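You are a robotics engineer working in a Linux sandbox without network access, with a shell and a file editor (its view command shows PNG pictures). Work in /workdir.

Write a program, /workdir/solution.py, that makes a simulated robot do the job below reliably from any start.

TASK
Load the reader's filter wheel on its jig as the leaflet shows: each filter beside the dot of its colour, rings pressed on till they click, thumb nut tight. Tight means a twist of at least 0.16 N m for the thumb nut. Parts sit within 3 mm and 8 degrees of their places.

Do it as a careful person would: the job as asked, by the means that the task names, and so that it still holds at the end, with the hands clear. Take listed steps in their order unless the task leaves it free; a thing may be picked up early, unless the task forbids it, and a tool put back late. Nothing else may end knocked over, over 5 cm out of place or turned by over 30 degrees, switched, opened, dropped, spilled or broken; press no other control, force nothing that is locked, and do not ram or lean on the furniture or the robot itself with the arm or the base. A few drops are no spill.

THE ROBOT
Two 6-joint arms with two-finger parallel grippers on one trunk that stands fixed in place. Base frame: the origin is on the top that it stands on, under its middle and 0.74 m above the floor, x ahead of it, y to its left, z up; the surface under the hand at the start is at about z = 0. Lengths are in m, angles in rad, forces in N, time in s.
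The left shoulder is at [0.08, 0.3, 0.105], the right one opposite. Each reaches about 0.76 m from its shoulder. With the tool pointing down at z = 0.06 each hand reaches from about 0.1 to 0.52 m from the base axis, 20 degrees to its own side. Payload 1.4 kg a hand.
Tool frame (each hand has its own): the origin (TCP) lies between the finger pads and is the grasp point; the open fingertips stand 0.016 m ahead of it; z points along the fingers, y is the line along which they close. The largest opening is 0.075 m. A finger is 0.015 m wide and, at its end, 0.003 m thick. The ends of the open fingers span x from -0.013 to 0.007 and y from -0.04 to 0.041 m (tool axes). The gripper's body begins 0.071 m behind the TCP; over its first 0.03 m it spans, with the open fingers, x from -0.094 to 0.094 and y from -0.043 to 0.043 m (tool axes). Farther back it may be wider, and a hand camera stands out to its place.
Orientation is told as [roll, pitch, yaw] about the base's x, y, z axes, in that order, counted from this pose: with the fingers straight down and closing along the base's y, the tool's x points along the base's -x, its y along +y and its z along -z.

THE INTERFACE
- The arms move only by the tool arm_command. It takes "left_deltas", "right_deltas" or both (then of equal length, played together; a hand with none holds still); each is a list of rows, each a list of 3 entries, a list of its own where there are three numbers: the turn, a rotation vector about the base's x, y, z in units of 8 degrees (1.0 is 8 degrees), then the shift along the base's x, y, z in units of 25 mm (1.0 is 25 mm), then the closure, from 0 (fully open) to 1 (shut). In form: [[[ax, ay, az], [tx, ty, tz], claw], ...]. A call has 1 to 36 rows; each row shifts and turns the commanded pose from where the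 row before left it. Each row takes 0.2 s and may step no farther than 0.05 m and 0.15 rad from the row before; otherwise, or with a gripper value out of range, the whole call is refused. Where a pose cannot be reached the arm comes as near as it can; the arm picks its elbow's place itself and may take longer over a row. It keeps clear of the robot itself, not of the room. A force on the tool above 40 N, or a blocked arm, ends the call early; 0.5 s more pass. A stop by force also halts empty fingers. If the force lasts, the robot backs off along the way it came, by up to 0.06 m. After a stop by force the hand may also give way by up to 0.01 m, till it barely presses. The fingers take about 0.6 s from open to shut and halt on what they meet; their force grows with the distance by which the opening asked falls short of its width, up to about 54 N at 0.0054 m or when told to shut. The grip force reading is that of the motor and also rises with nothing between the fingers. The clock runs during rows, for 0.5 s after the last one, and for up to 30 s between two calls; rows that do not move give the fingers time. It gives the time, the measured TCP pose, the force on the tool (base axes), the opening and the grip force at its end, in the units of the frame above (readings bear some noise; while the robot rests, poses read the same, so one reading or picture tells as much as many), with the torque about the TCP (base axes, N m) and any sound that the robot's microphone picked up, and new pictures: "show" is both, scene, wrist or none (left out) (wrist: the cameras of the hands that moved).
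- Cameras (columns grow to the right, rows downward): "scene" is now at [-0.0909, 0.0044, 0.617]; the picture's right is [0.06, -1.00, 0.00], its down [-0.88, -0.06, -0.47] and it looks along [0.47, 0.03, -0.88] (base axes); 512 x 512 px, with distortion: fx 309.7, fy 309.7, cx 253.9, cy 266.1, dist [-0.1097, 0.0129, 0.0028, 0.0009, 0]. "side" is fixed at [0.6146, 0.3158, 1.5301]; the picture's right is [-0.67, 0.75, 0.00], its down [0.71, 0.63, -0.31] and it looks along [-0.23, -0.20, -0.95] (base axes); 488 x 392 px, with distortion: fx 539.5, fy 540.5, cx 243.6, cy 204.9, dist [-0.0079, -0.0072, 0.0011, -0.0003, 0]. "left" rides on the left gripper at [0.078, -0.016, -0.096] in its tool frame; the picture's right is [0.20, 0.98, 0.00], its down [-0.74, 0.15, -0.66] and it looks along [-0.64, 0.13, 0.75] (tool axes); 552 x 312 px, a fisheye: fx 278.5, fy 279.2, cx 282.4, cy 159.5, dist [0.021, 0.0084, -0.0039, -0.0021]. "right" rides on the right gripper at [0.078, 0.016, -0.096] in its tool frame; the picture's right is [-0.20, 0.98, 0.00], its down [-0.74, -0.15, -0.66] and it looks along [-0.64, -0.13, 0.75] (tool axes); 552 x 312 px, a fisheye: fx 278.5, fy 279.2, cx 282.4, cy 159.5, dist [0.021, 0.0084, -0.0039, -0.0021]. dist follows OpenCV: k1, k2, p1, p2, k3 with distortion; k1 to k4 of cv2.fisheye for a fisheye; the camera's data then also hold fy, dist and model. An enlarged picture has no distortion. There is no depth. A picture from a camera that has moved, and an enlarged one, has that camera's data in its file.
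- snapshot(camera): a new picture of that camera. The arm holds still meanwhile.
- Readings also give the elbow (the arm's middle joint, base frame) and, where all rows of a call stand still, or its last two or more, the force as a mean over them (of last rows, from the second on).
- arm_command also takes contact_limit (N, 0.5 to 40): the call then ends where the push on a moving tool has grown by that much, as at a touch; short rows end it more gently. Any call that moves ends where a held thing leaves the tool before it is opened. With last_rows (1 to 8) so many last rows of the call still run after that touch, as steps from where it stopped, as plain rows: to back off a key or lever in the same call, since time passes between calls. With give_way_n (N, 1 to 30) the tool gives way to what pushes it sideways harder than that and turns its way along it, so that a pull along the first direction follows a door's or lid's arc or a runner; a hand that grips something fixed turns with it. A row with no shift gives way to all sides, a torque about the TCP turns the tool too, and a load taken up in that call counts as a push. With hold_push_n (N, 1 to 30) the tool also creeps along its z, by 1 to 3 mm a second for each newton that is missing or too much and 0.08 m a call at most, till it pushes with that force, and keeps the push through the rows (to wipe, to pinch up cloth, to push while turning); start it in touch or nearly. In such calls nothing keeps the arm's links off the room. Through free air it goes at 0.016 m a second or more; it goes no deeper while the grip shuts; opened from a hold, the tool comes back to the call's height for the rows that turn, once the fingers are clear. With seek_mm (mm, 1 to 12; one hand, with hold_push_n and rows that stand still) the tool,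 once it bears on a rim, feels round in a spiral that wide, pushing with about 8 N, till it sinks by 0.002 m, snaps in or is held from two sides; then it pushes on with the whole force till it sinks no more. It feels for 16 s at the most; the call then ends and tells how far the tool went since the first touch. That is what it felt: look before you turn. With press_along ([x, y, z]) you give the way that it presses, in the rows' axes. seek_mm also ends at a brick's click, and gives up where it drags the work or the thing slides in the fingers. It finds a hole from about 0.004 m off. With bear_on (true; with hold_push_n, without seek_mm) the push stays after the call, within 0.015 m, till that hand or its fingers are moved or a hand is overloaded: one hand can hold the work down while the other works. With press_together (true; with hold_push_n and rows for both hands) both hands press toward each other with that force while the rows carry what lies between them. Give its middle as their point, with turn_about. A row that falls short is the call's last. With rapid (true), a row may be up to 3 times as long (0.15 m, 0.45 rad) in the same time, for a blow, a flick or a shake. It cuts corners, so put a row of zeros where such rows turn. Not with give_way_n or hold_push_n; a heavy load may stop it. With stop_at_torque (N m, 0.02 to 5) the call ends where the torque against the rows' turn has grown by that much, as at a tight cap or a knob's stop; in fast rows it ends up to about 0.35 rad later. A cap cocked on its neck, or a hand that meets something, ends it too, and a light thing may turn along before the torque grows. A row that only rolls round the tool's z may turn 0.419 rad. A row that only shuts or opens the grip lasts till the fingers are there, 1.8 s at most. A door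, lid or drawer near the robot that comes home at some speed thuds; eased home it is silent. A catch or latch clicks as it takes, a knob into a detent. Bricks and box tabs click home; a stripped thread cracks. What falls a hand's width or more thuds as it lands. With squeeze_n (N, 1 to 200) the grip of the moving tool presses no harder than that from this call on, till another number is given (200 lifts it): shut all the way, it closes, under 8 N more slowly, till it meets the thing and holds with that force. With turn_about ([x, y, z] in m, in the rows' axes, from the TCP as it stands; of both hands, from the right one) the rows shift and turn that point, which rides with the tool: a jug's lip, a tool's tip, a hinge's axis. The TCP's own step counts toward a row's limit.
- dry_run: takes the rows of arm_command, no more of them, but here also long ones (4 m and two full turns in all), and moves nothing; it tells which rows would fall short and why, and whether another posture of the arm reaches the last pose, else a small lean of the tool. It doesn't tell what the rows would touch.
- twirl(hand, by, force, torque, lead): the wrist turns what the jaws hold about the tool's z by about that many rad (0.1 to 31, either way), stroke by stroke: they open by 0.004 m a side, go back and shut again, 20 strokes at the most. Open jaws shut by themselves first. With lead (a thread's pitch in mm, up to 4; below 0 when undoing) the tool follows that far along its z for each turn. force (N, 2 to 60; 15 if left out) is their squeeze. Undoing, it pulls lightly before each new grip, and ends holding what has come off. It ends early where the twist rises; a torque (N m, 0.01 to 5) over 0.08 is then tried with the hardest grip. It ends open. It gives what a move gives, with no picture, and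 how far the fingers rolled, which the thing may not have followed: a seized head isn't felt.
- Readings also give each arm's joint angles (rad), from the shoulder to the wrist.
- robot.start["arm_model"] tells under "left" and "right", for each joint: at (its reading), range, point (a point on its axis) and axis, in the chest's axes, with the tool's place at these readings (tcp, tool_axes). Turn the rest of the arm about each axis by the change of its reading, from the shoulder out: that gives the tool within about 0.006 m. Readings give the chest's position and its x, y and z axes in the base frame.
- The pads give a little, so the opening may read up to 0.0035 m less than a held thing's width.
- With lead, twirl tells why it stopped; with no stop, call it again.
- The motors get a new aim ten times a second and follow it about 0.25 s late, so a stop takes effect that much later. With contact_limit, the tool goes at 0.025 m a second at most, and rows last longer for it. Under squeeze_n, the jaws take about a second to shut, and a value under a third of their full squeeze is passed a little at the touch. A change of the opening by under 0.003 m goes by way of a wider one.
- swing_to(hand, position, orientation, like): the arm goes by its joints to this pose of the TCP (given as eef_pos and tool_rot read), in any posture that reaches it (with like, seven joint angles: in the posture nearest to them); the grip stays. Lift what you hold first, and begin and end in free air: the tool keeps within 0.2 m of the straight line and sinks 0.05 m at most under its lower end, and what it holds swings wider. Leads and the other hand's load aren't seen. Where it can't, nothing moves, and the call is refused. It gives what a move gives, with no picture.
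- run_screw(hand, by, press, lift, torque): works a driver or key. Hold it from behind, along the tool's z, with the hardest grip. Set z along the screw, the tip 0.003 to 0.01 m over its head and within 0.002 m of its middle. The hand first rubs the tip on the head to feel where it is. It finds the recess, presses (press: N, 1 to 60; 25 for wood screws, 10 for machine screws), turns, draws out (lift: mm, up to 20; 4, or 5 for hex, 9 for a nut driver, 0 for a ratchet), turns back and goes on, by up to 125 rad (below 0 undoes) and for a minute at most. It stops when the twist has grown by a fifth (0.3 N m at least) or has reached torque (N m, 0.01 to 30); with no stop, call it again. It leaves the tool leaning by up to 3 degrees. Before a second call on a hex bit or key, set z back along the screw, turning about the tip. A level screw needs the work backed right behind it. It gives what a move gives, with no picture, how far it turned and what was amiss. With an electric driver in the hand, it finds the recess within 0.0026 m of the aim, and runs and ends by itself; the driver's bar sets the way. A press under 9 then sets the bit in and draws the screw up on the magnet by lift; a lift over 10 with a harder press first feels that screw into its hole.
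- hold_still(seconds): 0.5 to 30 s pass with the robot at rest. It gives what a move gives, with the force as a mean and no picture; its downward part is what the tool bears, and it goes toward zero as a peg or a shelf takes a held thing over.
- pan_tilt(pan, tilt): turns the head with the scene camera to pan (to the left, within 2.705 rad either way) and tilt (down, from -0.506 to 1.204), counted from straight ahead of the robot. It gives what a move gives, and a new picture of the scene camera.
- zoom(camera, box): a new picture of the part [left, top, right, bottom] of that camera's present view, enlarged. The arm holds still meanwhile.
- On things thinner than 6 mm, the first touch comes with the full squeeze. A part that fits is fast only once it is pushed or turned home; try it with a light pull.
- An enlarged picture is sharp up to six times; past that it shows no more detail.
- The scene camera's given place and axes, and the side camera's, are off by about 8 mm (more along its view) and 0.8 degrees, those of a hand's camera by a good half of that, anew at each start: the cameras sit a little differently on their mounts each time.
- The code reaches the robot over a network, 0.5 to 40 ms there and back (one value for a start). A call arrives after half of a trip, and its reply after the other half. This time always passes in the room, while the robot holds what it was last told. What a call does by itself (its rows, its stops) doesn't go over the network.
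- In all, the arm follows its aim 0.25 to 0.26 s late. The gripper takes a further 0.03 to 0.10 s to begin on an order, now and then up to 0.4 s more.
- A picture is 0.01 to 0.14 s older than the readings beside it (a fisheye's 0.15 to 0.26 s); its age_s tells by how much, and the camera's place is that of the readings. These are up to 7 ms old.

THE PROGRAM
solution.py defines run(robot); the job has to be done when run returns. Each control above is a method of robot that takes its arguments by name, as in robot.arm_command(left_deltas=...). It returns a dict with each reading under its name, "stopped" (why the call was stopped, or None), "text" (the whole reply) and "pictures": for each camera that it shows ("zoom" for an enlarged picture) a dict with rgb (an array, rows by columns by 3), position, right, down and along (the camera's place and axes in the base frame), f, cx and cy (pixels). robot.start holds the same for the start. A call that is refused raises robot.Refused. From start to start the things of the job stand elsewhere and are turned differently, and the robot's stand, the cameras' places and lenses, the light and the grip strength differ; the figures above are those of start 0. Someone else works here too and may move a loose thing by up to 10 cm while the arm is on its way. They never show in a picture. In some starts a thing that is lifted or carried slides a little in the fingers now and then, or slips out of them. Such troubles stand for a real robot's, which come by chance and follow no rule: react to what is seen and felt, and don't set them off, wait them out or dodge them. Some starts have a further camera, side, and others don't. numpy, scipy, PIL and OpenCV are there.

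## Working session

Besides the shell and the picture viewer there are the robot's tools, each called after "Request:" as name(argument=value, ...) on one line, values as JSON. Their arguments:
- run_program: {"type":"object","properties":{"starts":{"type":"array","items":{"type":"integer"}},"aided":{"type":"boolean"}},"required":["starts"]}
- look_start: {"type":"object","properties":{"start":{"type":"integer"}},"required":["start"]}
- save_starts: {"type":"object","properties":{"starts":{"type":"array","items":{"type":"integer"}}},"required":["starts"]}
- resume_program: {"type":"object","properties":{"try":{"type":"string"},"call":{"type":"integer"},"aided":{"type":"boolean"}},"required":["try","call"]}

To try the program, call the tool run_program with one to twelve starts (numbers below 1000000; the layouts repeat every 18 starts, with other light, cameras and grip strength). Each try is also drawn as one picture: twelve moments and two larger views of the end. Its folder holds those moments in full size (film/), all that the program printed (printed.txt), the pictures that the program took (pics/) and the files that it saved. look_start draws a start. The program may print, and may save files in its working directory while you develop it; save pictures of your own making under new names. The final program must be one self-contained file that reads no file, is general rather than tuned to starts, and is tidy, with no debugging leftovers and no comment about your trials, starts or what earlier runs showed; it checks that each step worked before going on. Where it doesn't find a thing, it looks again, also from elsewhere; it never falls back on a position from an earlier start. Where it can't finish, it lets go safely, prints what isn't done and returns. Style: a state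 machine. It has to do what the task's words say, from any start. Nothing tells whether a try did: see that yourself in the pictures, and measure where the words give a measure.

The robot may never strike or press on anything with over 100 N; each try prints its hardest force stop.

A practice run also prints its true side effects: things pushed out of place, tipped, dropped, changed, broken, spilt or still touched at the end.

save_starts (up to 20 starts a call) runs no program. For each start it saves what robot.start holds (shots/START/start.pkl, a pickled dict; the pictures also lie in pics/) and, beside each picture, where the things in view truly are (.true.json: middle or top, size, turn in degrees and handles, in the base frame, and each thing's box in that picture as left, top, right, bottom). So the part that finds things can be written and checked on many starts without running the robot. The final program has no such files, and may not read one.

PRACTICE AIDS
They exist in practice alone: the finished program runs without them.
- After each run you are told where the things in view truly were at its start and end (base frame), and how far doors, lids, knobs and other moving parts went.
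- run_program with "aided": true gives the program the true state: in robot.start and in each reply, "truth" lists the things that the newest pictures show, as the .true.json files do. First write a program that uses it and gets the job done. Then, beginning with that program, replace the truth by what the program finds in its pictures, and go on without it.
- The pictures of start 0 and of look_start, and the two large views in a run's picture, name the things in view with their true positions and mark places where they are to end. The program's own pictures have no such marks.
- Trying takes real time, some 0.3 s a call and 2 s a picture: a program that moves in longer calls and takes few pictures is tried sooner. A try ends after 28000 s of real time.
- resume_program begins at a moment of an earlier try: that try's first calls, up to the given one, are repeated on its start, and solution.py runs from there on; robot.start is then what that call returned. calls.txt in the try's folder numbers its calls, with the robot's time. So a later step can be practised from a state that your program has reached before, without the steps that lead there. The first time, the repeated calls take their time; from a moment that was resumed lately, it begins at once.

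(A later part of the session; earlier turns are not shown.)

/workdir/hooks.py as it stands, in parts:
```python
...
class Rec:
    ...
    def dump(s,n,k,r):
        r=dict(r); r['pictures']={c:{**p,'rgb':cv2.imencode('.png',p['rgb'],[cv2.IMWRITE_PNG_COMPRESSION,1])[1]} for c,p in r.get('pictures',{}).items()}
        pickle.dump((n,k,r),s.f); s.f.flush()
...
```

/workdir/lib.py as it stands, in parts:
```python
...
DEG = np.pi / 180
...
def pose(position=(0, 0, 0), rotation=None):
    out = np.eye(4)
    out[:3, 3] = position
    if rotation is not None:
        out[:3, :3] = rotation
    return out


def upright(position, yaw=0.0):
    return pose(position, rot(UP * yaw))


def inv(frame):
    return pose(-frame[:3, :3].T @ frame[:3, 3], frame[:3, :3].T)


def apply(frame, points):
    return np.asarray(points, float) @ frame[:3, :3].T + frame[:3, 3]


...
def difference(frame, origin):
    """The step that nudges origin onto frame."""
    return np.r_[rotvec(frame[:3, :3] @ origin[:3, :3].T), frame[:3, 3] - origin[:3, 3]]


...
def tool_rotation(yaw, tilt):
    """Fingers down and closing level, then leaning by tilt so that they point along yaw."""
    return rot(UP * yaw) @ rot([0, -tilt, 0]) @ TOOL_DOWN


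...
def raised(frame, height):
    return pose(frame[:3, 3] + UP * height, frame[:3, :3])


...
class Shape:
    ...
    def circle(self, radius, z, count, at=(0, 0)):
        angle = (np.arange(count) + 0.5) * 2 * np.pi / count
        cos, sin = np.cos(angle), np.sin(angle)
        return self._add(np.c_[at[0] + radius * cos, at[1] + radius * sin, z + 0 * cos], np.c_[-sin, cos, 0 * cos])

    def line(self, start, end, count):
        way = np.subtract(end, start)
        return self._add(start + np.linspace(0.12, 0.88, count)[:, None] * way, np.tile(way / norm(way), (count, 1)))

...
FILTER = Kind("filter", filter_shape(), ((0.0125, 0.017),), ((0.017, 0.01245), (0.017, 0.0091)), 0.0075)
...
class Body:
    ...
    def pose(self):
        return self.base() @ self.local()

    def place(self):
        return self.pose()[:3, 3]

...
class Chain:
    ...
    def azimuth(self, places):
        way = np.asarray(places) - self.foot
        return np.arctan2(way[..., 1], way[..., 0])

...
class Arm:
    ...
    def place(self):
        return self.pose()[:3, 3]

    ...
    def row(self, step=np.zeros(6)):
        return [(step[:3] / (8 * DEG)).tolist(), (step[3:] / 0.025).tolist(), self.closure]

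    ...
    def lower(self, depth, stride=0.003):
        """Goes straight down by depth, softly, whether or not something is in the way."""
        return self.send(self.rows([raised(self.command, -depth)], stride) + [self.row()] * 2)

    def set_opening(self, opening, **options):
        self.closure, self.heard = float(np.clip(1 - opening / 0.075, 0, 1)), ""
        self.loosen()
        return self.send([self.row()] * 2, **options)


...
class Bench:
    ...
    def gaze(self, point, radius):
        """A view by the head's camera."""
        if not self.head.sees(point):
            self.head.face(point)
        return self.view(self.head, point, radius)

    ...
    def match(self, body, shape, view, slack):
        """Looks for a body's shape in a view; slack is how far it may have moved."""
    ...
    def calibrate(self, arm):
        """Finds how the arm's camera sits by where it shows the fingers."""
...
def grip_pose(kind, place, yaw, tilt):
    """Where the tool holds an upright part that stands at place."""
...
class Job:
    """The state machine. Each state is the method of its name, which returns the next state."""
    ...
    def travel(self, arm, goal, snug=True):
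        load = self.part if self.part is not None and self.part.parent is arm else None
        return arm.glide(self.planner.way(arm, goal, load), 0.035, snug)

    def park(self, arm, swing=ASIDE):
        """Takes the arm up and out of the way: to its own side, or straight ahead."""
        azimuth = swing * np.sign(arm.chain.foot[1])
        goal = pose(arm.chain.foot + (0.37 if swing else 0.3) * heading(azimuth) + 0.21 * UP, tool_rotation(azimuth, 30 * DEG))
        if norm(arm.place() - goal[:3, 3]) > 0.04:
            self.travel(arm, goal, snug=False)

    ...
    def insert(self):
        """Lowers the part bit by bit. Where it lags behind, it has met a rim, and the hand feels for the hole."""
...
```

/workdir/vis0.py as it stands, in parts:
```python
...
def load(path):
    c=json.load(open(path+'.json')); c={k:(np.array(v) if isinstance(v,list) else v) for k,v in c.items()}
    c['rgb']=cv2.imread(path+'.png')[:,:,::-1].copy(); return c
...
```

```bash
cd /workdir && cat > st.py <<'E'
"""summary of the states of runs"""
import sys,re
for run in sys.argv[1:]:
    L=open(run+'/log.txt').read().split('\n'); out=[]; line=''
    for l in L:
        m=re.match(r'=== \[(\d+)\] (\w+)',l)
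        if m:
            if m[2]=='CHOOSE': out.append(line); line=f'[{m[1]}]'
            else: line+=' '+m[2].lower()
        elif l.startswith('PLAN'): line+=' '+re.sub(r'\s+',' ',l[5:])+' :'
        elif l.startswith('DOTS'): line+=l[4:]
    out.append(line)
    print(run)
    for l in out:
        l=re.sub(r'( turn_nut)+',lambda m:' turn_nut x%d'%(len(m[0])//9),l).replace(' approach grip carry align insert press release',' ok').replace(' approach grip carry align insert release',' ok')
        print('  ',l)
E
python3 st.py runs/026_start0 runs/026_start10; n=$(grep -n "PLAN blue" runs/026_start10/log.txt | head -1 | cut -d: -f1); tail -n +$n runs/026_start10/log.txt | grep -v "match" | cut -c1-330 | head -50
```

```text
runs/026_start0
    survey
   [26] wheel <- wheel [216.27 224.37 0.08] right cost 1.07 tilt 24 pick 70 put 50 cpu 1.0 : ok
   [66] read_dots ['red', 'purple', 'blue', 'green', 'yellow', 'orange']
   [69] orange filter at pocket 6 <- orange filter [ 180.95 -111.21 -0.01] left cost 0.69 tilt 8 pick -70 put -40 cpu 5.9 : ok
   [87] red filter at pocket 1 <- red filter [210.63 -55.55 -0.03] left cost 0.69 tilt 8 pick -70 put -50 cpu 5.8 : ok
   [110] purple filter at pocket 2 <- purple filter [ 325.3 -171.78 -0.01] right cost 0.78 tilt 12 pick 30 put 40 cpu 4.2 : ok
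   [130] blue filter at pocket 3 <- blue filter [174.09 17.18 -0. ] left cost 0.81 tilt 12 pick -70 put -40 cpu 3.0 : ok
   [150] yellow filter at pocket 5 <- yellow filter [ 298.54 -218.21 -0.01] right cost 0.93 tilt 20 pick 20 put 50 cpu 2.2 : ok
   [177] green filter at pocket 4 <- green filter [ 304.12 -292.42 0.01] right cost 0.94 tilt 20 pick 0 put 40 cpu 1.9 : ok
   [196] ring at pocket 1 <- ring [ 419.89 -307.95 -0.01] right cost 0.76 tilt 8 pick 0 put 50 cpu 7.0 : ok
   [219] ring at pocket 6 <- ring [ 470.29 -173.27 -0. ] right cost 0.86 tilt 12 pick 20 put 50 cpu 5.2 : ok
   [239] ring at pocket 5 <- ring [ 400.35 -202.64 -0.01] right cost 0.96 tilt 20 pick 20 put 50 cpu 3.3 : ok
   [257] ring at pocket 2 <- ring [ 409.61 -137.44 -0.04] right cost 0.96 tilt 12 pick 20 put 10 cpu 2.4 : ok
   [275] ring at pocket 3 <- ring [491.35 -27.32 -0.01] right cost 1.15 tilt 20 pick 10 put 20 cpu 1.4 : ok
   [294] ring at pocket 4 <- ring [ 568.93 -238.33 -0.01] right cost 1.71 tilt 32 pick 50 put 70 cpu 1.2 : ok
   [322] cover <- cover [477.3 353.08 0.06] left cost 0.76 tilt 12 pick 10 put -40 cpu 1.2 : approach grip recover set_down
   [340] search
   [349] cover <- cover [477.75 351.31 0.05] left cost 0.77 tilt 12 pick 10 put -40 cpu 1.3 : ok
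   [371] nut <- nut [481.61 154.7 -0.01] left cost 1.06 tilt 16 pick -20 put 10 cpu 1.6 : approach grip carry align start_nut turn_nut x13 finish
runs/026_start10
    survey
   [38] wheel <- wheel [172. -2.34 0.07] right cost 1.21 tilt 0 pick 60 put 140 cpu 1.0 : ok
   [68] read_dots ['red', 'purple', 'blue', 'green', 'yellow', 'orange']
   [72] red filter at pocket 1 <- red filter [ 275.9 -309.07 -0.01] right cost 0.52 tilt 0 pick 0 put 30 cpu 4.9 : ok
   [95] purple filter at pocket 2 <- purple filter [ 361.57 -417.18 -0.01] right cost 0.52 tilt 0 pick -20 put 20 cpu 4.2 : ok
   [114] orange filter at pocket 6 <- orange filter [ 179.22 -421.43 -0.01] right cost 0.52 tilt 0 pick -50 put 40 cpu 3.6 : ok
   [132] yellow filter at pocket 5 <- yellow filter [ 139.41 -522.26 -0.01] right cost 0.87 tilt 0 pick -150 put 40 cpu 2.5 : ok
   [155] green filter at pocket 4 <- green filter [ 290.9 -535.49 -0.01] right cost 1.54 tilt 0 pick -50 put 30 cpu 1.7 : ok
   [173] blue filter at pocket 3 <- blue filter [ 141.17 -310.16 -0.01] right cost 2.08 tilt -32 pick -10 put -70 cpu 1.0 : approach recover search
   [184] blue filter at pocket 3 <- blue filter [ 141.03 -309.69 -0.01] right cost 2.09 tilt -32 pick -10 put -70 cpu 1.4 : approach recover search
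   [207] blue filter at pocket 3 <- blue filter [ 140.57 -309.24 -0. ] right cost 2.10 tilt -32 pick -10 put -70 cpu 1.0 : approach recover search
   [221] blue filter at pocket 3 <- blue filter [ 140.3 -309.09 -0. ] right cost 2.11 tilt -32 pick -10 put -70 cpu 1.0 : approach recover search
   [233] blue filter at pocket 3 <- blue filter [ 140.4 -308.93 -0. ] right cost 2.11 tilt -32 pick -10 put -70 cpu 1.0 : approach recover search
   [246] finish
PLAN blue filter at pocket 3 <- blue filter [ 141.17 -310.16   -0.01] right cost 2.08 tilt -32 pick -10 put -70  cpu 1.0
   -> APPROACH
=== [173] APPROACH blue filter at pocket 3
[174] t=327.6 right rows 31 {} at [ 148.42 -315.06   95.72] yaw -9 lean 13.5 open 38.2 F [-0.8  0.3 -0.9] M [-0.01, -0.01, -0.01]  {'right hand out of reach, approached as far as the arm can': "row 25 (row 25: the arm would meet the robot's body; short by 0.007 m and 0.087 rad)"}
   -> RECOVER
=== [174] RECOVER blue filter at pocket 3
[175] t=328.5 right rows 2 {} at [ 148.42 -315.06   95.72] yaw -9 lean 13.5 open 38.2 F [-1.2  0.9 -0.3] M [-0.03, -0.04, -0.05]  
[176] t=329.6 right rows 9 {} at [ 148.42 -315.06   95.72] yaw -9 lean 13.5 open 38.2 F [-0.5  0.7  0. ] M [-0.01, -0.01, -0.02]  {'right hand out of reach, approached as far as the arm can': "row 2 (row 2: the arm would meet the robot's body; short by 0.01 m and 0.105 rad)"}
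   -> SEARCH
=== [176] SEARCH 
[177] t=337.0 right rows 34 {} at [  -2.89 -661.62  209.98] yaw -100 lean 29.5 open 38.2 F [ 0.   0.7 -1.2] M [-0.01, -0.01, -0.01]  
FOUND jig [ 338.92 -131.21   -0.19] 179.9
FOUND ring [ 341.81 -255.25   -0.01] 0.1
FOUND nut [324.73 -23.21   0.  ] 0.1
FOUND blue filter [ 141.03 -309.69   -0.01] -0.0
FOUND ring [ 263.55 -397.07   -0.01] 0.1
FOUND ring [ 527.88 -404.92   -0.01] 0.1
FOUND ring [ 419.3  -439.85   -0.01] 0.1
FOUND ring [ 358.41 -345.43   -0.01] 0.1
FOUND ring [ 423.77 -361.6    -0.01] 0.1
FOUND cover [406.55 148.88   0.14] -0.4
   -> CHOOSE
=== [184] CHOOSE 
PLAN blue filter at pocket 3 <- blue filter [ 141.03 -309.69   -0.01] right cost 2.09 tilt -32 pick -10 put -70  cpu 1.4
   -> APPROACH
=== [184] APPROACH blue filter at pocket 3
[185] t=349.2 right rows 38 {} at [ 149.52 -313.62   93.31] yaw -10 lean 13.8 open 38.2 F [ 0.6 -0.7  1.7] M [0.01, -0.02, -0.01]  {'right hand out of reach, approached as far as the arm can': "row 32 (row 32: the arm would meet the robot's body; short by 0.008 m and 0.105 rad)"}
   -> RECOVER
=== [185] RECOVER blue filter at pocket 3
[186] t=350.1 right rows 2 {} at [ 149.52 -313.62   93.31] yaw -10 lean 13.8 open 38.2 F [ 0.4 -0.3  0. ] M [0.0, -0.06, -0.02]  
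[187] t=351.3 right rows 9 {} at [ 154.36 -310.77  102.32] yaw -10 lean 8.1 open 38.2 F [ 0.4  0.7 -0.8] M [-0.01, -0.02, 0.05]  {'right hand out of reach, approached as far as the arm can': "row 3 (row 3: the arm would meet the robot's body; short by 0.008 m and 0.07 rad)"}
   -> SEARCH
=== [187] SEARCH 
[188] t=352.1 right rows 28 {} at [ 154.36 -310.77  102.32] yaw -10 lean 8.1 open 38.2 F [ 0.7  0.1 -1.4] M [-0.01, -0.02, 0.03]  {'right hand out of reach, approached as far as the arm can': "row 1 (row 1: the arm would meet the robot's body; short by 0.007 m and 0.087 rad)"}
[198] t=366.2 left rows 29 {} at [360.5  300.09 209.2 ] yaw 0 lean 30.0 open 75.0 F [-0.5  0.4 -0.2] M [-0.02, 0.02, 0.02]  
[199] t=369.4 right rows 13 {} at [ 359.38 -300.97  209.76] yaw -0 lean 29.6 open 38.2 F [-0.2 -0.8 -0.4] M [0.02, -0.01, -0.06]  
FOUND jig [ 338.51 -130.69   -0.22] 179.9
FOUND ring [ 341.32 -254.6    -0.01] 0.0
FOUND nut [324.05 -22.61   0.  ] -0.0
FOUND blue filter [ 140.57 -309.24   -0.  ] 0.0
FOUND ring [ 423.08 -360.81   -0.01] 0.1
FOUND ring [ 526.95 -403.86   -0.01] 0.2
FOUND ring [ 418.6  -438.92   -0.01] 0.1
FOUND ring [ 357.68 -344.7    -0.01] 0.0
FOUND cover [405.58 148.75   0.14] -0.3
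FOUND ring [ 263.16 -396.52   -0.01] 0.0
   -> CHOOSE
=== [207] CHOOSE 
PLAN blue filter at pocket 3 <- blue filter [ 140.57 -309.24   -0.  ] right cost 2.10 tilt -32 pick -10 put -70  cpu 1.0
   -> APPROACH
```

View /workdir/runs/026_start0/film.png

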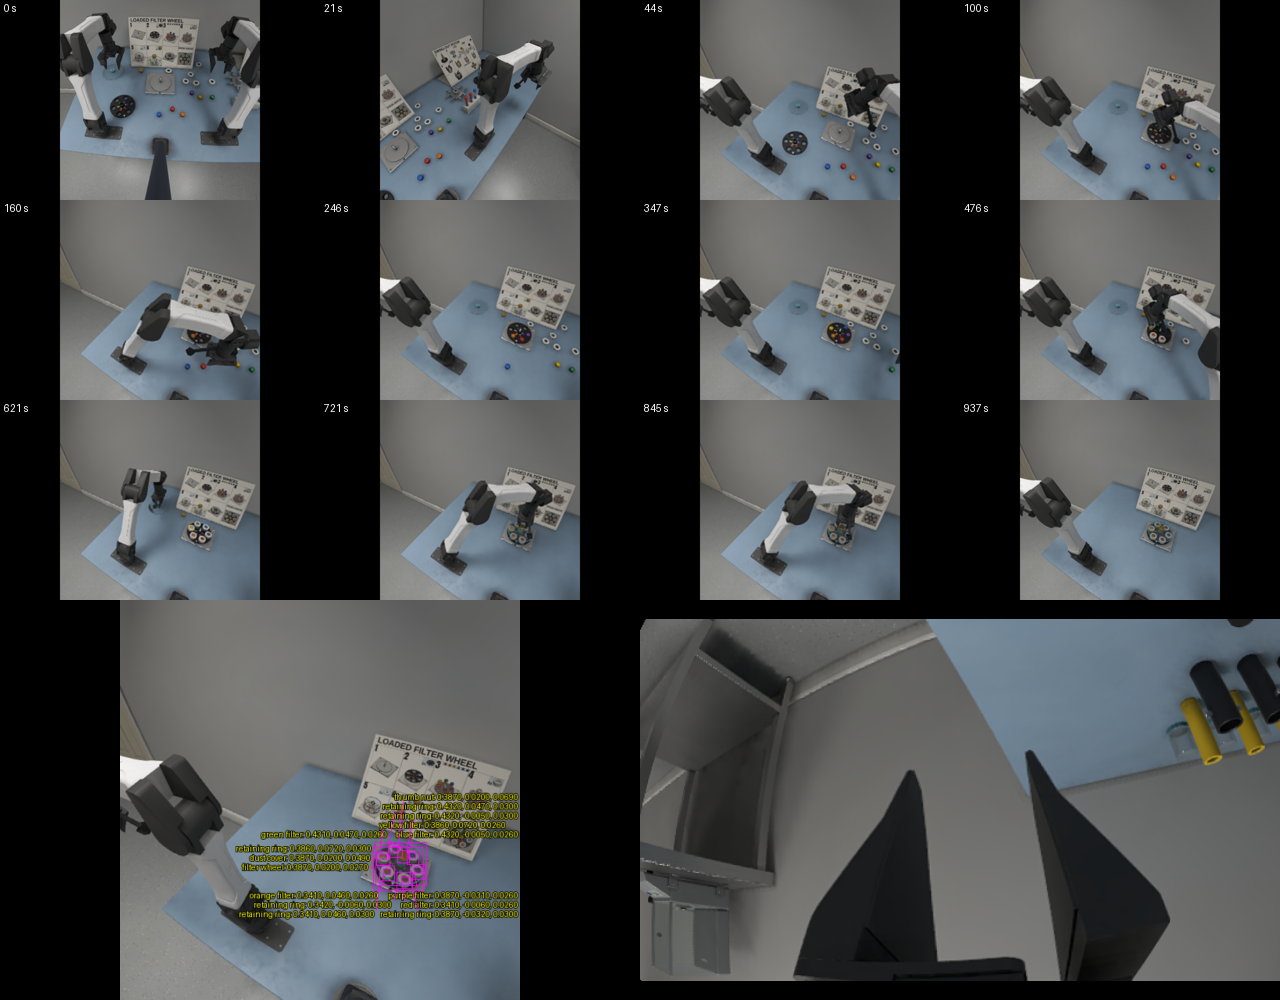

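```bash
cd /workdir && n=$(grep -n "PLAN cover" runs/026_start0/log.txt | head -1 | cut -d: -f1); tail -n +$n runs/026_start0/log.txt | cut -c1-300 | head -42; cat > solution.py <<'E'
import sys
sys.path.insert(0,'/workdir')
from hooks import *
def run(robot):
    job=Job(robot); L,R=job.bench.arms
    job.park(L)
    out={}
    for yaw in (0,30,60,75,90,105,-30,-60,-75,-90,-105):
      for tilt in (-38,-32,-26,-20,-8,0,12,24):
        for dz in (0,0.028,0.06):
            rs=[0.19,0.16,0.14]+list(np.arange(0.13,0.069,-0.005))
            frames=[raised(grip_pose(FILTER,R.chain.foot+(r,0,0),yaw*DEG,tilt*DEG),dz) for r in rs]
            rows=[]; last=R.reading
            for f in frames: rows.append(R.row(difference(f,last))); last=f
            r=robot.dry_run(right_deltas=rows)
            out[yaw,tilt,dz]=r
    pickle.dump((rs,out),open('map.pkl','wb'))
    print(out[0,-26,0]); print(out[90,0,0])
E
```

```text
PLAN cover <- cover [477.3  353.08   0.06] left cost 0.76 tilt 12 pick 10 put -40  cpu 1.2
   -> APPROACH
=== [322] APPROACH cover
[324] t=606.2 right rows 47 {} at [  -5.44 -664.08  209.36] yaw -100 lean 29.5 open 44.9 F [ 0.4 -1.3  0.3] M [0.01, 0.0, 0.01]  
[326] t=614.9 left rows 37 {} at [474.1  351.92  92.69] yaw 10 lean 12.1 open 41.2 F [-2.5 -0.6  0. ] M [-0.01, 0.01, -0.01]  
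  [327] match cover share 0.89 n 177 at [478.   352.86  -0.09] d [ 0.23 -0.05 -0.15] [ 0.7  -0.22 -0.15] rest [ 0.   -0.   -0.01]
[328] t=617.9 left rows 11 {} at [473.8  352.51  51.42] yaw 10 lean 12.0 open 41.2 F [-1.2  0.8 -0.6] M [0.02, -0.01, 0.0]  
  [329] match cover share 0.97 n 196 at [477.64 352.94   0.18] d [ 0.18 -0.03 -0.01] [ 0.32 -0.08  0.13] rest [ 0. -0. -0.]
   -> GRIP
=== [329] GRIP cover
[330] t=619.9 left rows 6 {} at [473.97 351.89  24.28] yaw 10 lean 12.0 open 41.2 F [-0.3  0.   0.9] M [-0.04, 0.0, 0.0]  
[331] t=621.1 left rows 2 {} at [473.99 351.11  23.88] yaw 10 lean 12.0 open 26.5 F [ 0.8 -0.1  2.5] M [-0.01, 0.0, -0.03]  
[332] t=623.3 left rows 6 {} at [474.5  349.58  50.4 ] yaw 10 lean 12.0 open 0.1 F [ 1.5 -0.6 -0.6] M [-0.02, 0.0, 0.03] stopped in row 6 (left hand): the held thing left the tool; the commanded pose is now the measured one {'stopped in row 6 (left hand)': 'the held thing left the tool; the commande
   -> RECOVER
=== [332] RECOVER cover
[333] t=624.6 left rows 2 {} at [474.5  349.58  50.4 ] yaw 10 lean 12.0 open 41.6 F [ 0.   0.1 -1.1] M [0.0, 0.03, 0.04]  
[334] t=626.6 left rows 7 {} at [474.72 348.85  90.08] yaw 10 lean 12.0 open 41.6 F [ 0.7 -0.3 -0.9] M [0.0, 0.02, 0.02]  
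   -> SET_DOWN
=== [334] SET_DOWN cover
[335] t=631.2 left rows 18 {} at [376.58 339.    51.94] yaw 10 lean 12.0 open 41.6 F [-2.2  0.4 -0.3] M [0.03, -0.03, -0.03]  
  [336] match cover share 0.09 n 19 at [381.44 340.46  29.81] d [ 2.3  -9.86  0.06] [1.36 0.25 1.7 ] rest [ 0.06  0.02 -0.05]
  [336] match cover share 0.10 n 20 at [380.04 338.47  28.92] d [ 0.77 -5.25  0.04] [-0.04 -1.73  0.81] rest [-0.06 -0.03  0.06]
[337] t=633.1 left rows 5 {} at [375.95 339.4   31.44] yaw 10 lean 11.9 open 41.6 F [ 0.2 -0.3  1.2] M [-0.02, 0.02, 0.02]  
[338] t=634.8 left rows 6 {} at [376.48 339.28  21.27] yaw 10 lean 11.9 open 41.6 F [-0.7  0.6  0.9] M [-0.01, -0.02, 0.0]  
[339] t=635.8 left rows 2 {} at [376.56 338.64  21.27] yaw 10 lean 11.9 open 41.6 F [-1.   0.9  0.1] M [-0.04, 0.0, -0.01]  
[340] t=637.6 left rows 6 {} at [376.42 337.73  48.25] yaw 10 lean 11.9 open 41.6 F [ 0.   0.5 -0.1] M [-0.01, 0.02, 0.01]  
   -> CHOOSE
=== [340] CHOOSE 
   -> SEARCH
=== [340] SEARCH 
[341] t=645.1 left rows 34 {} at [ -2.51 664.29 209.46] yaw 100 lean 29.6 open 41.6 F [-0.3 -0.8 -0.9] M [0.0, -0.02, 0.03]  
  [342] match nut share 0.98 n 131 at [482.64 155.27  -0.98] d [-0.07  0.21 -0.  ] [ 2.13  0.47 -0.98] rest [ 1.88  0.38 -2.21]
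  [346] match ring share 0.24 n 46 at [  42.38 -375.59    0.41] d [0.02 0.02 0.  ] [ 0.86 -0.39  0.41] rest [-0.31  0.81  1.19]
  [348] match cover share 0.84 n 193 at [477.08 351.3    1.  ] d [ 0.17 -0.11  0.  ] [-2.44 -1.5   1.  ] rest [-0.37 -0.21  0.42]
FOUND jig [389.33  20.55  -0.2 ] -180.0
FOUND nut [481.62 154.78  -0.01] -0.1
FOUND cover [477.75 351.31   0.05] 0.5
   -> CHOOSE
=== [349] CHOOSE 
PLAN cover <- cover [477.75 351.31   0.05] left cost 0.77 tilt 12 pick 10 put -40  cpu 1.3
   -> APPROACH
=== [349] APPROACH cover
```

Request:
run_program(starts=[10])

```text
start 10: the program ran to its end; ended at 16 s after 265 calls; force stops 0; side effects: none; picture: runs/027_start10/film.png
truly, at the start (base frame, m): filter wheel middle [0.172, -0.003, 0.013], turned -169.0 degrees; purple filter middle [0.359, -0.415, 0.009], turned 16.0 degrees; blue filter middle [0.14, -0.308, 0.009], turned 13.0 degrees; green filter middle [0.29, -0.531, 0.009], turned -5.0 degrees; yellow filter middle [0.137, -0.52, 0.009], turned -56.0 degrees; orange filter middle [0.178, -0.42, 0.009], turned -16.0 degrees; red filter middle [0.273, -0.308, 0.009], turned -12.0 degrees; dust cover middle [0.406, 0.15, 0.009], turned -73.0 degrees; retaining ring middle [0.34, -0.254, 0.008], turned 102.0 degrees; retaining ring middle [0.262, -0.395, 0.008], turned -121.0 degrees; retaining ring middle [0.417, -0.437, 0.008], turned 153.0 degrees; retaining ring middle [0.356, -0.343, 0.008], turned -114.0 degrees; retaining ring middle [0.422, -0.359, 0.008], turned -75.0 degrees; retaining ring middle [0.525, -0.402, 0.008], turned 129.0 degrees; thumb nut middle [0.322, -0.023, 0.012], turned -24.0 degrees; wheel leaflet middle [0.572, -0.095, 0.133], turned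 -94.0 degrees
truly, at the end (base frame, m): filter wheel middle [0.172, -0.003, 0.013], turned -169.0 degrees; purple filter middle [0.359, -0.415, 0.009], turned 16.0 degrees; blue filter middle [0.14, -0.308, 0.009], turned 13.0 degrees; green filter middle [0.29, -0.531, 0.009], turned -5.0 degrees; yellow filter middle [0.137, -0.52, 0.009], turned -56.0 degrees; orange filter middle [0.178, -0.42, 0.009], turned -16.0 degrees; red filter middle [0.273, -0.308, 0.009], turned -12.0 degrees; dust cover middle [0.406, 0.15, 0.009], turned -73.0 degrees; retaining ring middle [0.34, -0.254, 0.008], turned 102.0 degrees; retaining ring middle [0.262, -0.395, 0.008], turned -121.0 degrees; retaining ring middle [0.417, -0.437, 0.008], turned 153.0 degrees; retaining ring middle [0.356, -0.343, 0.008], turned -114.0 degrees; retaining ring middle [0.422, -0.359, 0.008], turned -75.0 degrees; retaining ring middle [0.525, -0.402, 0.008], turned 129.0 degrees; thumb nut middle [0.322, -0.023, 0.012], turned -24.0 degrees; wheel leaflet middle [0.572, -0.095, 0.133], turned -94.0 degrees
{'stopped': None, 'text': "right hand would fall short: row 10, 11, 12, 13, 14, 15, 16 (row 10: the arm would meet the robot's body; short by 0.003 m and 0.0 rad; no clear posture reaches the last pose from here; it does with the tool turned by [-0.471, 0.0, 0.227] rad about the base axes)", 'right hand would fall short': "row 10, 11, 12, 13, 14, 15, 16 (row 10: the arm would meet the robot's body; short by 0.003 m and 0.0 rad; no clear posture reaches the last pose from here; it does with the tool turned by [-0.471, 0.0, 0.227] rad about the base axes)", 'pictures': {}}
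{'stopped': None, 'text': "right hand would fall short: row 5, 6, 7, 8, 9, 10, 11, 12, 13, 14, 15, 16 (row 5: the arm would meet the robot's body; short by 0.005 m and 0.0 rad; no clear posture reaches the last pose from here)", 'right hand would fall short': "row 5, 6, 7, 8, 9, 10, 11, 12, 13, 14, 15, 16 (row 5: the arm would meet the robot's body; short by 0.005 m and 0.0 rad; no clear posture reaches the last pose from here)", 'pictures': {}}
```

```bash
cd /workdir && cat > tmp/q.py <<'E'
import pickle,re
rs,out=pickle.load(open('/workdir/runs/027_start10/map.pkl','rb'))
tilts=sorted({k[1] for k in out}); yaws=sorted({k[0] for k in out})
print('least radius reached (mm) at dz 0/28/60; b=body j=other');print('     ',' '.join('%14d'%t for t in tilts))
for y in yaws:
    row=[]
    for t in tilts:
        c=[]
        for dz in (0,.028,.06):
            s=out[y,t,dz].get('right hand would fall short')
            if not s: c.append(' 70 '); continue
            bad=[int(x) for x in re.findall(r'\d+',s.split('(')[0])]
            good=[i for i in range(len(rs)) if i+1 not in bad]
            c.append(('%3d'%round(rs[good[-1]]*1e3) if good else '  -')+('b' if 'body' in s else 'j'))
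        row.append('|'.join(c))
    print('%5d'%y,'  '.join(row))
print(set(re.sub(r'[-\d.]+','N',v.get('right hand would fall short','').split('(')[-1]) for v in out.values()))
E
python3 tmp/q.py
```

```text
least radius reached (mm) at dz 0/28/60; b=body j=other
                 -38            -32            -26            -20             -8              0             12             24
 -105 130b|130b|125b  130b|140b|125b  130b|140b|125b  140b|140b|125b  140b|140b|125b  140b|140b|125b  140b|130b|120b  160j|160j|160j
  -90 105b|120b|115b  115b|120b|115b  120b|125b|115b  125b|125b|115b  130b|130b|120b  130b|130b|120b  130b|130b|120b  130b|130b|120b
  -75  85b|100b|105b   90b|105b|105b  105b|110b|110b  110b|115b|110b  125b|125b|115b  130b|130b|120b  140b|140b|120b  140b|140b|125b
  -60  75b| 80b|100b   75b| 85b|100b   75b| 95b|100b   90b|100b|105b  110b|110b|110b  120b|120b|110b  130b|130b|120b  140b|140b|125b
  -30  70 | 70 | 80j   70 | 70 | 80b   70 | 70 | 80b   75b| 70 | 80b   85b| 80b| 85b   85b| 85b| 85b  120b|100b| 95b  120b|115b|100b
    0  80b| 75b| 70j   90b| 85b| 75j  105b| 90b| 80b  115b|100b| 85b  160b|130b|105b  190b|160b|120b  190b|190b|160b    -b|  -b|190b
   30  85b| 85b| 80j   95b| 90b| 80b  110b| 95b| 85b  120b|105b| 90b  160b|130b|100b  160b|160b|110b  190b|160b|140b  190b|190b|160b
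   60  95b| 85b| 95b  100b| 85b|100b  105b| 95b|100b  100b|100b|100b  110b|110b|110b  120b|120b|110b  130b|130b|120b  140b|140b|130b
   75  95b|100b|100b   95b|105b|105b  105b|110b|105b  110b|115b|110b  120b|125b|115b  130b|130b|115b  130b|140b|120b  140b|140b|125b
   90 110b|115b|115b  115b|120b|115b  120b|120b|115b  125b|125b|115b  125b|125b|115b  130b|130b|120b  130b|130b|120b  130b|130b|120b
  105 130b|130b|125b  130b|130b|125b  130b|130b|125b  130b|140b|120b  140b|140b|125b  140b|140b|125b  140b|130b|120b  140j|140j|140j
{'N is at the shoulder); short by N m and N rad; no clear posture reaches the last pose from here; it does with the tool turned by [N, N, N] rad about the base axes)', '', "row N: the arm would meet the robot's body; short by N m and N rad; no clear posture reaches the last pose from here)", 'N is at the shoulder); short by N m and N rad; another posture of the arm reaches the last pose)', 'N is at the shoulder); short by N m and N rad; no clear posture reaches the last pose from here)', "row N: the arm would meet the robot's body; short by N m and N rad; no clear posture reaches the last pose from here; it does with the tool turned by [N, N, N] rad about the base axes)"}
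```

```bash
cd /workdir && ls runs/026_start0/film runs/026_start10/film; python3 - <<'E'
import cv2,glob,numpy as np
fs=sorted(glob.glob('/workdir/runs/026_start0/film/*'))
a=cv2.imread(fs[2]); b=cv2.imread(fs[4]); print(a.shape)
ims=[cv2.resize(np.clip(x*1.8,0,255).astype(np.uint8),None,fx=2.6,fy=2.6,interpolation=cv2.INTER_CUBIC) for x in (a[150:400,290:512],b[220:470,290:512])]
cv2.imwrite('/workdir/tmp/a.png',np.hstack(ims))
E
```

```text
runs/026_start0/film:
00_0s.png
01_21s.png
02_44s.png
03_100s.png
04_160s.png
05_246s.png
06_347s.png
07_476s.png
08_621s.png
09_721s.png
10_845s.png
11_937s.png

runs/026_start10/film:
00_0s.png
01_21s.png
02_36s.png
03_65s.png
04_112s.png
05_162s.png
06_252s.png
07_340s.png
08_395s.png
09_401s.png
10_442s.png
11_451s.png
(400, 640, 3)Traceback (most recent call last):
  File "<stdin>", line 5, in <module>
    return _nx.concatenate(arrs, 1, dtype=dtype, casting=casting)
           ~~~~~~~~~~~~~~~^^^^^^^^^^^^^^^^^^^^^^^^^^^^^^^^^^^^^^^
ValueError: all the input array dimensions except for the concatenation axis must match exactly, but along dimension 0, the array at index 0 has size 650 and the array at index 1 has size 468
```

```bash
cd /workdir && cat > solution.py <<'E'
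import sys
sys.path.insert(0,'/workdir')
from hooks import *
def run(robot):
    job=Job(robot); b=job.bench; L,R=b.arms
    job.park(L); b.calibrate(R)
    eye=b.head.pose()[:3,3]
    for i,(p,yaw,tilt) in enumerate([((0.3,-0.12,0.2),-60,0),((0.3,-0.12,0.2),110,0),((0.3,-0.12,0.2),30,0),((0.36,-0.1,0.25),30,60)]):
        job.travel(R,pose(p,tool_rotation(yaw*DEG,tilt*DEG)),snug=False)
        v=b.gaze(apply(R.pose(),(0.02,0,-0.09)),0.17)
        pickle.dump((v.image,v.f,v.centre,inv(v.pose)@R.pose()),open(f'v{i}.pkl','wb'))
    v=b.gaze(R.chain.foot+(0,0,.08),0.15)
    pickle.dump((v.image,v.f,v.centre,inv(v.pose)@upright(R.chain.foot,R.chain.azimuth(R.place()))),open(f'v4.pkl','wb'))
E
```

```text
(no output)
```

Request:
run_program(starts=[0])

```text
start 0: the program ran to its end; ended at 34 s after 13 calls; force stops 0; side effects: none; picture: runs/028_start0/film.png
truly, at the start (base frame, m): filter wheel middle [0.215, 0.226, 0.013], turned -70.0 degrees; purple filter middle [0.323, -0.171, 0.009], turned -94.0 degrees; blue filter middle [0.172, 0.016, 0.009], turned -176.0 degrees; green filter middle [0.301, -0.293, 0.009], turned -134.0 degrees; yellow filter middle [0.296, -0.218, 0.009], turned -156.0 degrees; orange filter middle [0.179, -0.111, 0.009], turned -31.0 degrees; red filter middle [0.209, -0.055, 0.009], turned -135.0 degrees; dust cover middle [0.475, 0.35, 0.009], turned 66.0 degrees; retaining ring middle [0.406, -0.138, 0.008], turned -6.0 degrees; retaining ring middle [0.397, -0.203, 0.008], turned -101.0 degrees; retaining ring middle [0.416, -0.308, 0.008], turned -70.0 degrees; retaining ring middle [0.488, -0.029, 0.008], turned 19.0 degrees; retaining ring middle [0.466, -0.174, 0.008], turned -5.0 degrees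; retaining ring middle [0.564, -0.239, 0.008], turned -28.0 degrees; thumb nut middle [0.479, 0.153, 0.012], turned -127.0 degrees; red sample tube middle [0.268, -0.431, 0.065], turned -90.0 degrees
truly, at the end (base frame, m): filter wheel middle [0.215, 0.226, 0.013], turned -70.0 degrees; purple filter middle [0.323, -0.171, 0.009], turned -94.0 degrees; blue filter middle [0.172, 0.016, 0.009], turned -176.0 degrees; green filter middle [0.301, -0.293, 0.009], turned -134.0 degrees; yellow filter middle [0.296, -0.218, 0.009], turned -156.0 degrees; orange filter middle [0.179, -0.111, 0.009], turned -31.0 degrees; red filter middle [0.209, -0.055, 0.009], turned -135.0 degrees; dust cover middle [0.475, 0.35, 0.009], turned 66.0 degrees; retaining ring middle [0.406, -0.138, 0.008], turned -6.0 degrees; retaining ring middle [0.397, -0.203, 0.008], turned -101.0 degrees; retaining ring middle [0.416, -0.308, 0.008], turned -70.0 degrees; retaining ring middle [0.488, -0.029, 0.008], turned 19.0 degrees; retaining ring middle [0.466, -0.174, 0.008], turned -5.0 degrees; retaining ring middle [0.564, -0.239, 0.008], turned -28.0 degrees; thumb nut middle [0.479, 0.153, 0.012], turned -127.0 degrees; wheel leaflet middle [0.621, 0.02, 0.133], turned -90.0 degrees
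```

```bash
cd /workdir && cat > tmp/q.py <<'E'
import sys; sys.path.insert(0,'/workdir')
from hooks import *
ims=[]
for i in range(4):
    im,f,c,T=pickle.load(open(f'/workdir/runs/028_start0/v{i}.pkl','rb'))
    im=(255*(np.clip(im[:,:,::-1],0,255)/255)**.5).astype(np.uint8).copy()
    def px(p): q=apply(T,np.array(p)*1e-3); return tuple((f*q[:2]/q[2]+c).astype(int))
    for x in range(-100,151,50): cv2.line(im,px((x,0,0)),px((x,0,-200)),(0,255,0) if x else (0,0,255),1)
    for z in range(0,-201,-50): cv2.line(im,px((-100,0,z)),px((150,0,z)),(0,255,0),1)
    cv2.circle(im,px((78,16,-96)),4,(255,0,255),-1); cv2.putText(im,'+x',px((160,0,0)),0,.5,(0,255,255))
    ims.append(cv2.resize(im,(620,620))); print(im.shape)
cv2.imwrite('/workdir/tmp/a.png',np.vstack([np.hstack(ims[:2]),np.hstack(ims[2:])]))
E
python3 tmp/q.py
```

```text
(512, 512, 3)
(512, 512, 3)
(512, 512, 3)
(512, 512, 3)
```

View /workdir/tmp/a.png

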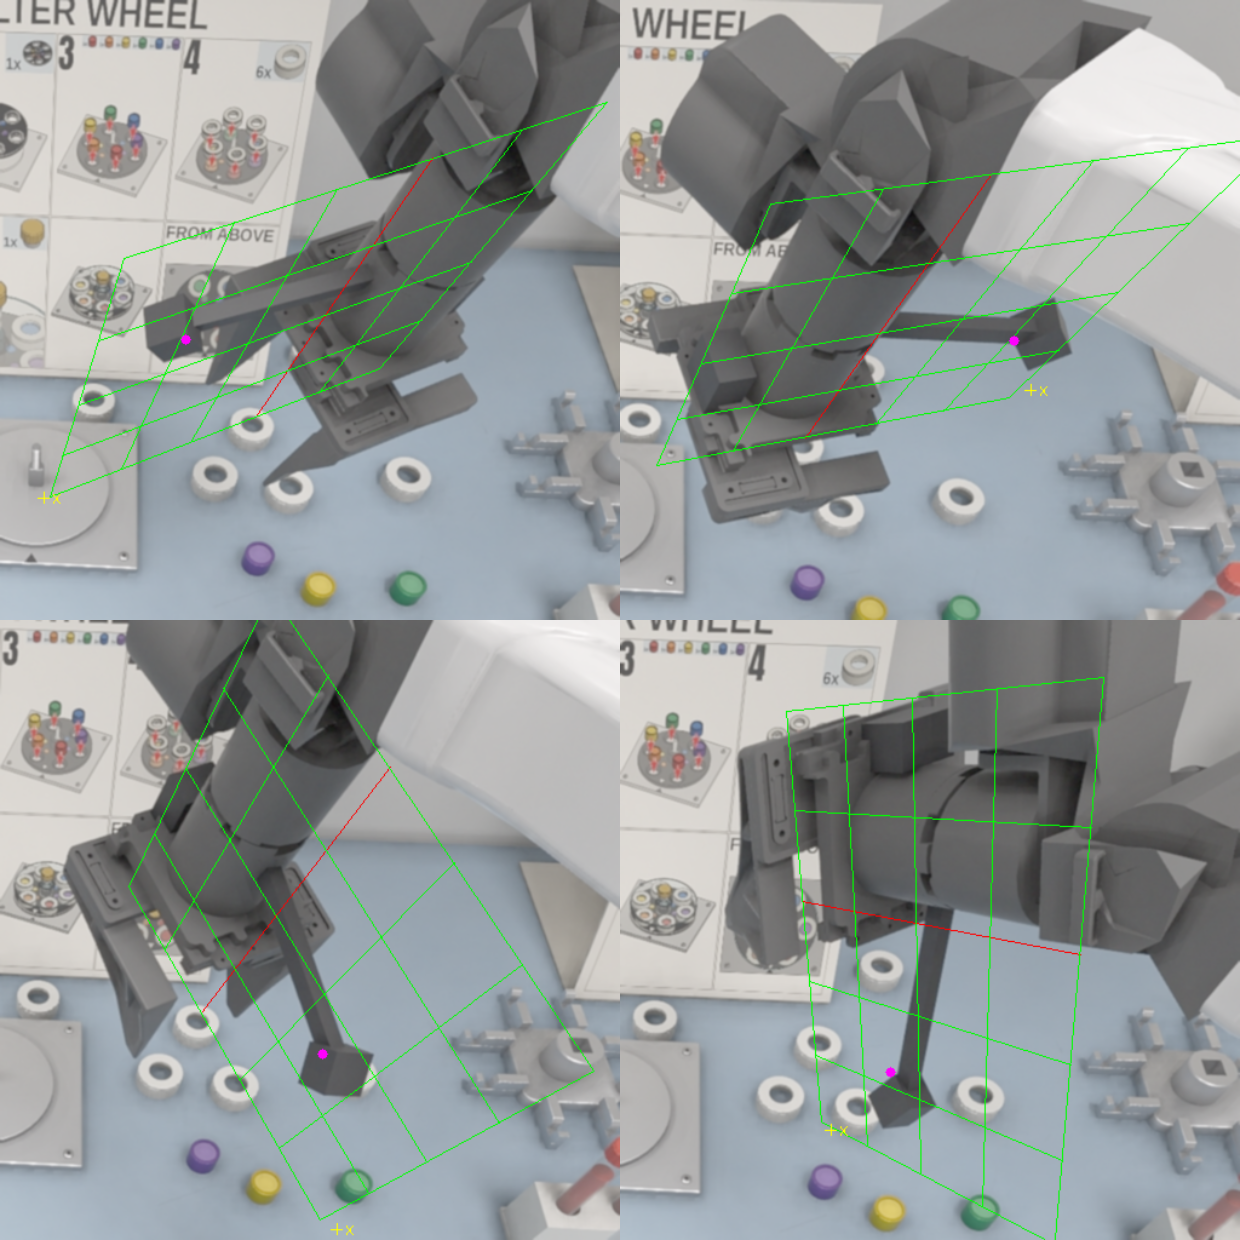

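```bash
cd /workdir && cat > solution.py <<'E'
import sys
sys.path.insert(0,'/workdir')
from hooks import *
import re
def run(robot):
    job=Job(robot); out=[]; rng=np.random.default_rng(1)
    for R in job.bench.arms:
        R.closure=1-0.04/0.075; R.set_opening(0.04); s=1 if R.side=='right' else -1
        for n in range(260):
            yaw=rng.uniform(-100,100) if n%2 else s*rng.uniform(-65,-10)
            tilt=rng.uniform(-36,30) if n%2 else rng.uniform(-36,0)
            dz=rng.choice([0,0,0.028,0.028,0.05,0.07,0.1,0.14])
            rs=[0.24,0.22,0.2,0.19,0.18]+list(np.arange(0.172,0.05,-0.004))
            az=-s*30*DEG*0
            frames=[raised(grip_pose(FILTER,R.chain.foot+(r,0,0),yaw*DEG,tilt*DEG),dz) for r in rs]
            rows=[]; last=R.reading
            for f in frames: rows.append(R.row(difference(f,last))); last=f
            r=robot.dry_run(**{R.side+'_deltas':rows})
            out.append((R.side,yaw,tilt,dz,frames,r.get(R.side+' hand would fall short','')))
    pickle.dump((out,{a.side:a.chain for a in job.bench.arms}),open('map.pkl','wb'))
E
```

```text
(no output)
```

Request:
run_program(starts=[17])

```text
start 17: the program ran to its end; ended at 20 s after 522 calls; force stops 0; side effects: none; picture: runs/029_start17/film.png
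truly, at the start (base frame, m): filter wheel middle [0.17, 0.107, 0.013], turned -39.0 degrees; purple filter middle [0.192, -0.328, 0.009], turned -98.0 degrees; blue filter middle [0.231, -0.244, 0.009], turned 20.0 degrees; green filter middle [0.272, -0.373, 0.009], turned 10.0 degrees; yellow filter middle [0.151, -0.519, 0.009], turned -164.0 degrees; orange filter middle [0.146, -0.307, 0.009], turned -27.0 degrees; red filter middle [0.142, -0.201, 0.009], turned -76.0 degrees; dust cover middle [0.386, 0.181, 0.009], turned -117.0 degrees; retaining ring middle [0.23, -0.162, 0.008], turned 137.0 degrees; retaining ring middle [0.344, -0.339, 0.008], turned -74.0 degrees; retaining ring middle [0.439, -0.426, 0.008], turned 10.0 degrees; retaining ring middle [0.418, -0.279, 0.008], turned -25.0 degrees; retaining ring middle [0.347, -0.403, 0.008], turned -70.0 degrees; retaining ring middle [0.509, -0.498, 0.008], turned -155.0 degrees; thumb nut middle [0.409, 0.008, 0.012], turned -85.0 degrees; wheel leaflet middle [0.572, -0.152, 0.133], turned -93.0 degrees
truly, at the end (base frame, m): filter wheel middle [0.17, 0.107, 0.013], turned -39.0 degrees; purple filter middle [0.192, -0.328, 0.009], turned -98.0 degrees; blue filter middle [0.231, -0.244, 0.009], turned 20.0 degrees; green filter middle [0.272, -0.373, 0.009], turned 10.0 degrees; yellow filter middle [0.151, -0.519, 0.009], turned -164.0 degrees; orange filter middle [0.146, -0.307, 0.009], turned -27.0 degrees; red filter middle [0.142, -0.201, 0.009], turned -76.0 degrees; dust cover middle [0.386, 0.181, 0.009], turned -117.0 degrees; retaining ring middle [0.23, -0.162, 0.008], turned 137.0 degrees; retaining ring middle [0.344, -0.339, 0.008], turned -74.0 degrees; retaining ring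 middle [0.439, -0.426, 0.008], turned 10.0 degrees; retaining ring middle [0.418, -0.279, 0.008], turned -25.0 degrees; retaining ring middle [0.347, -0.403, 0.008], turned -70.0 degrees; retaining ring middle [0.509, -0.498, 0.008], turned -155.0 degrees; thumb nut middle [0.409, 0.008, 0.012], turned -85.0 degrees; wheel leaflet middle [0.572, -0.152, 0.133], turned -93.0 degrees
```

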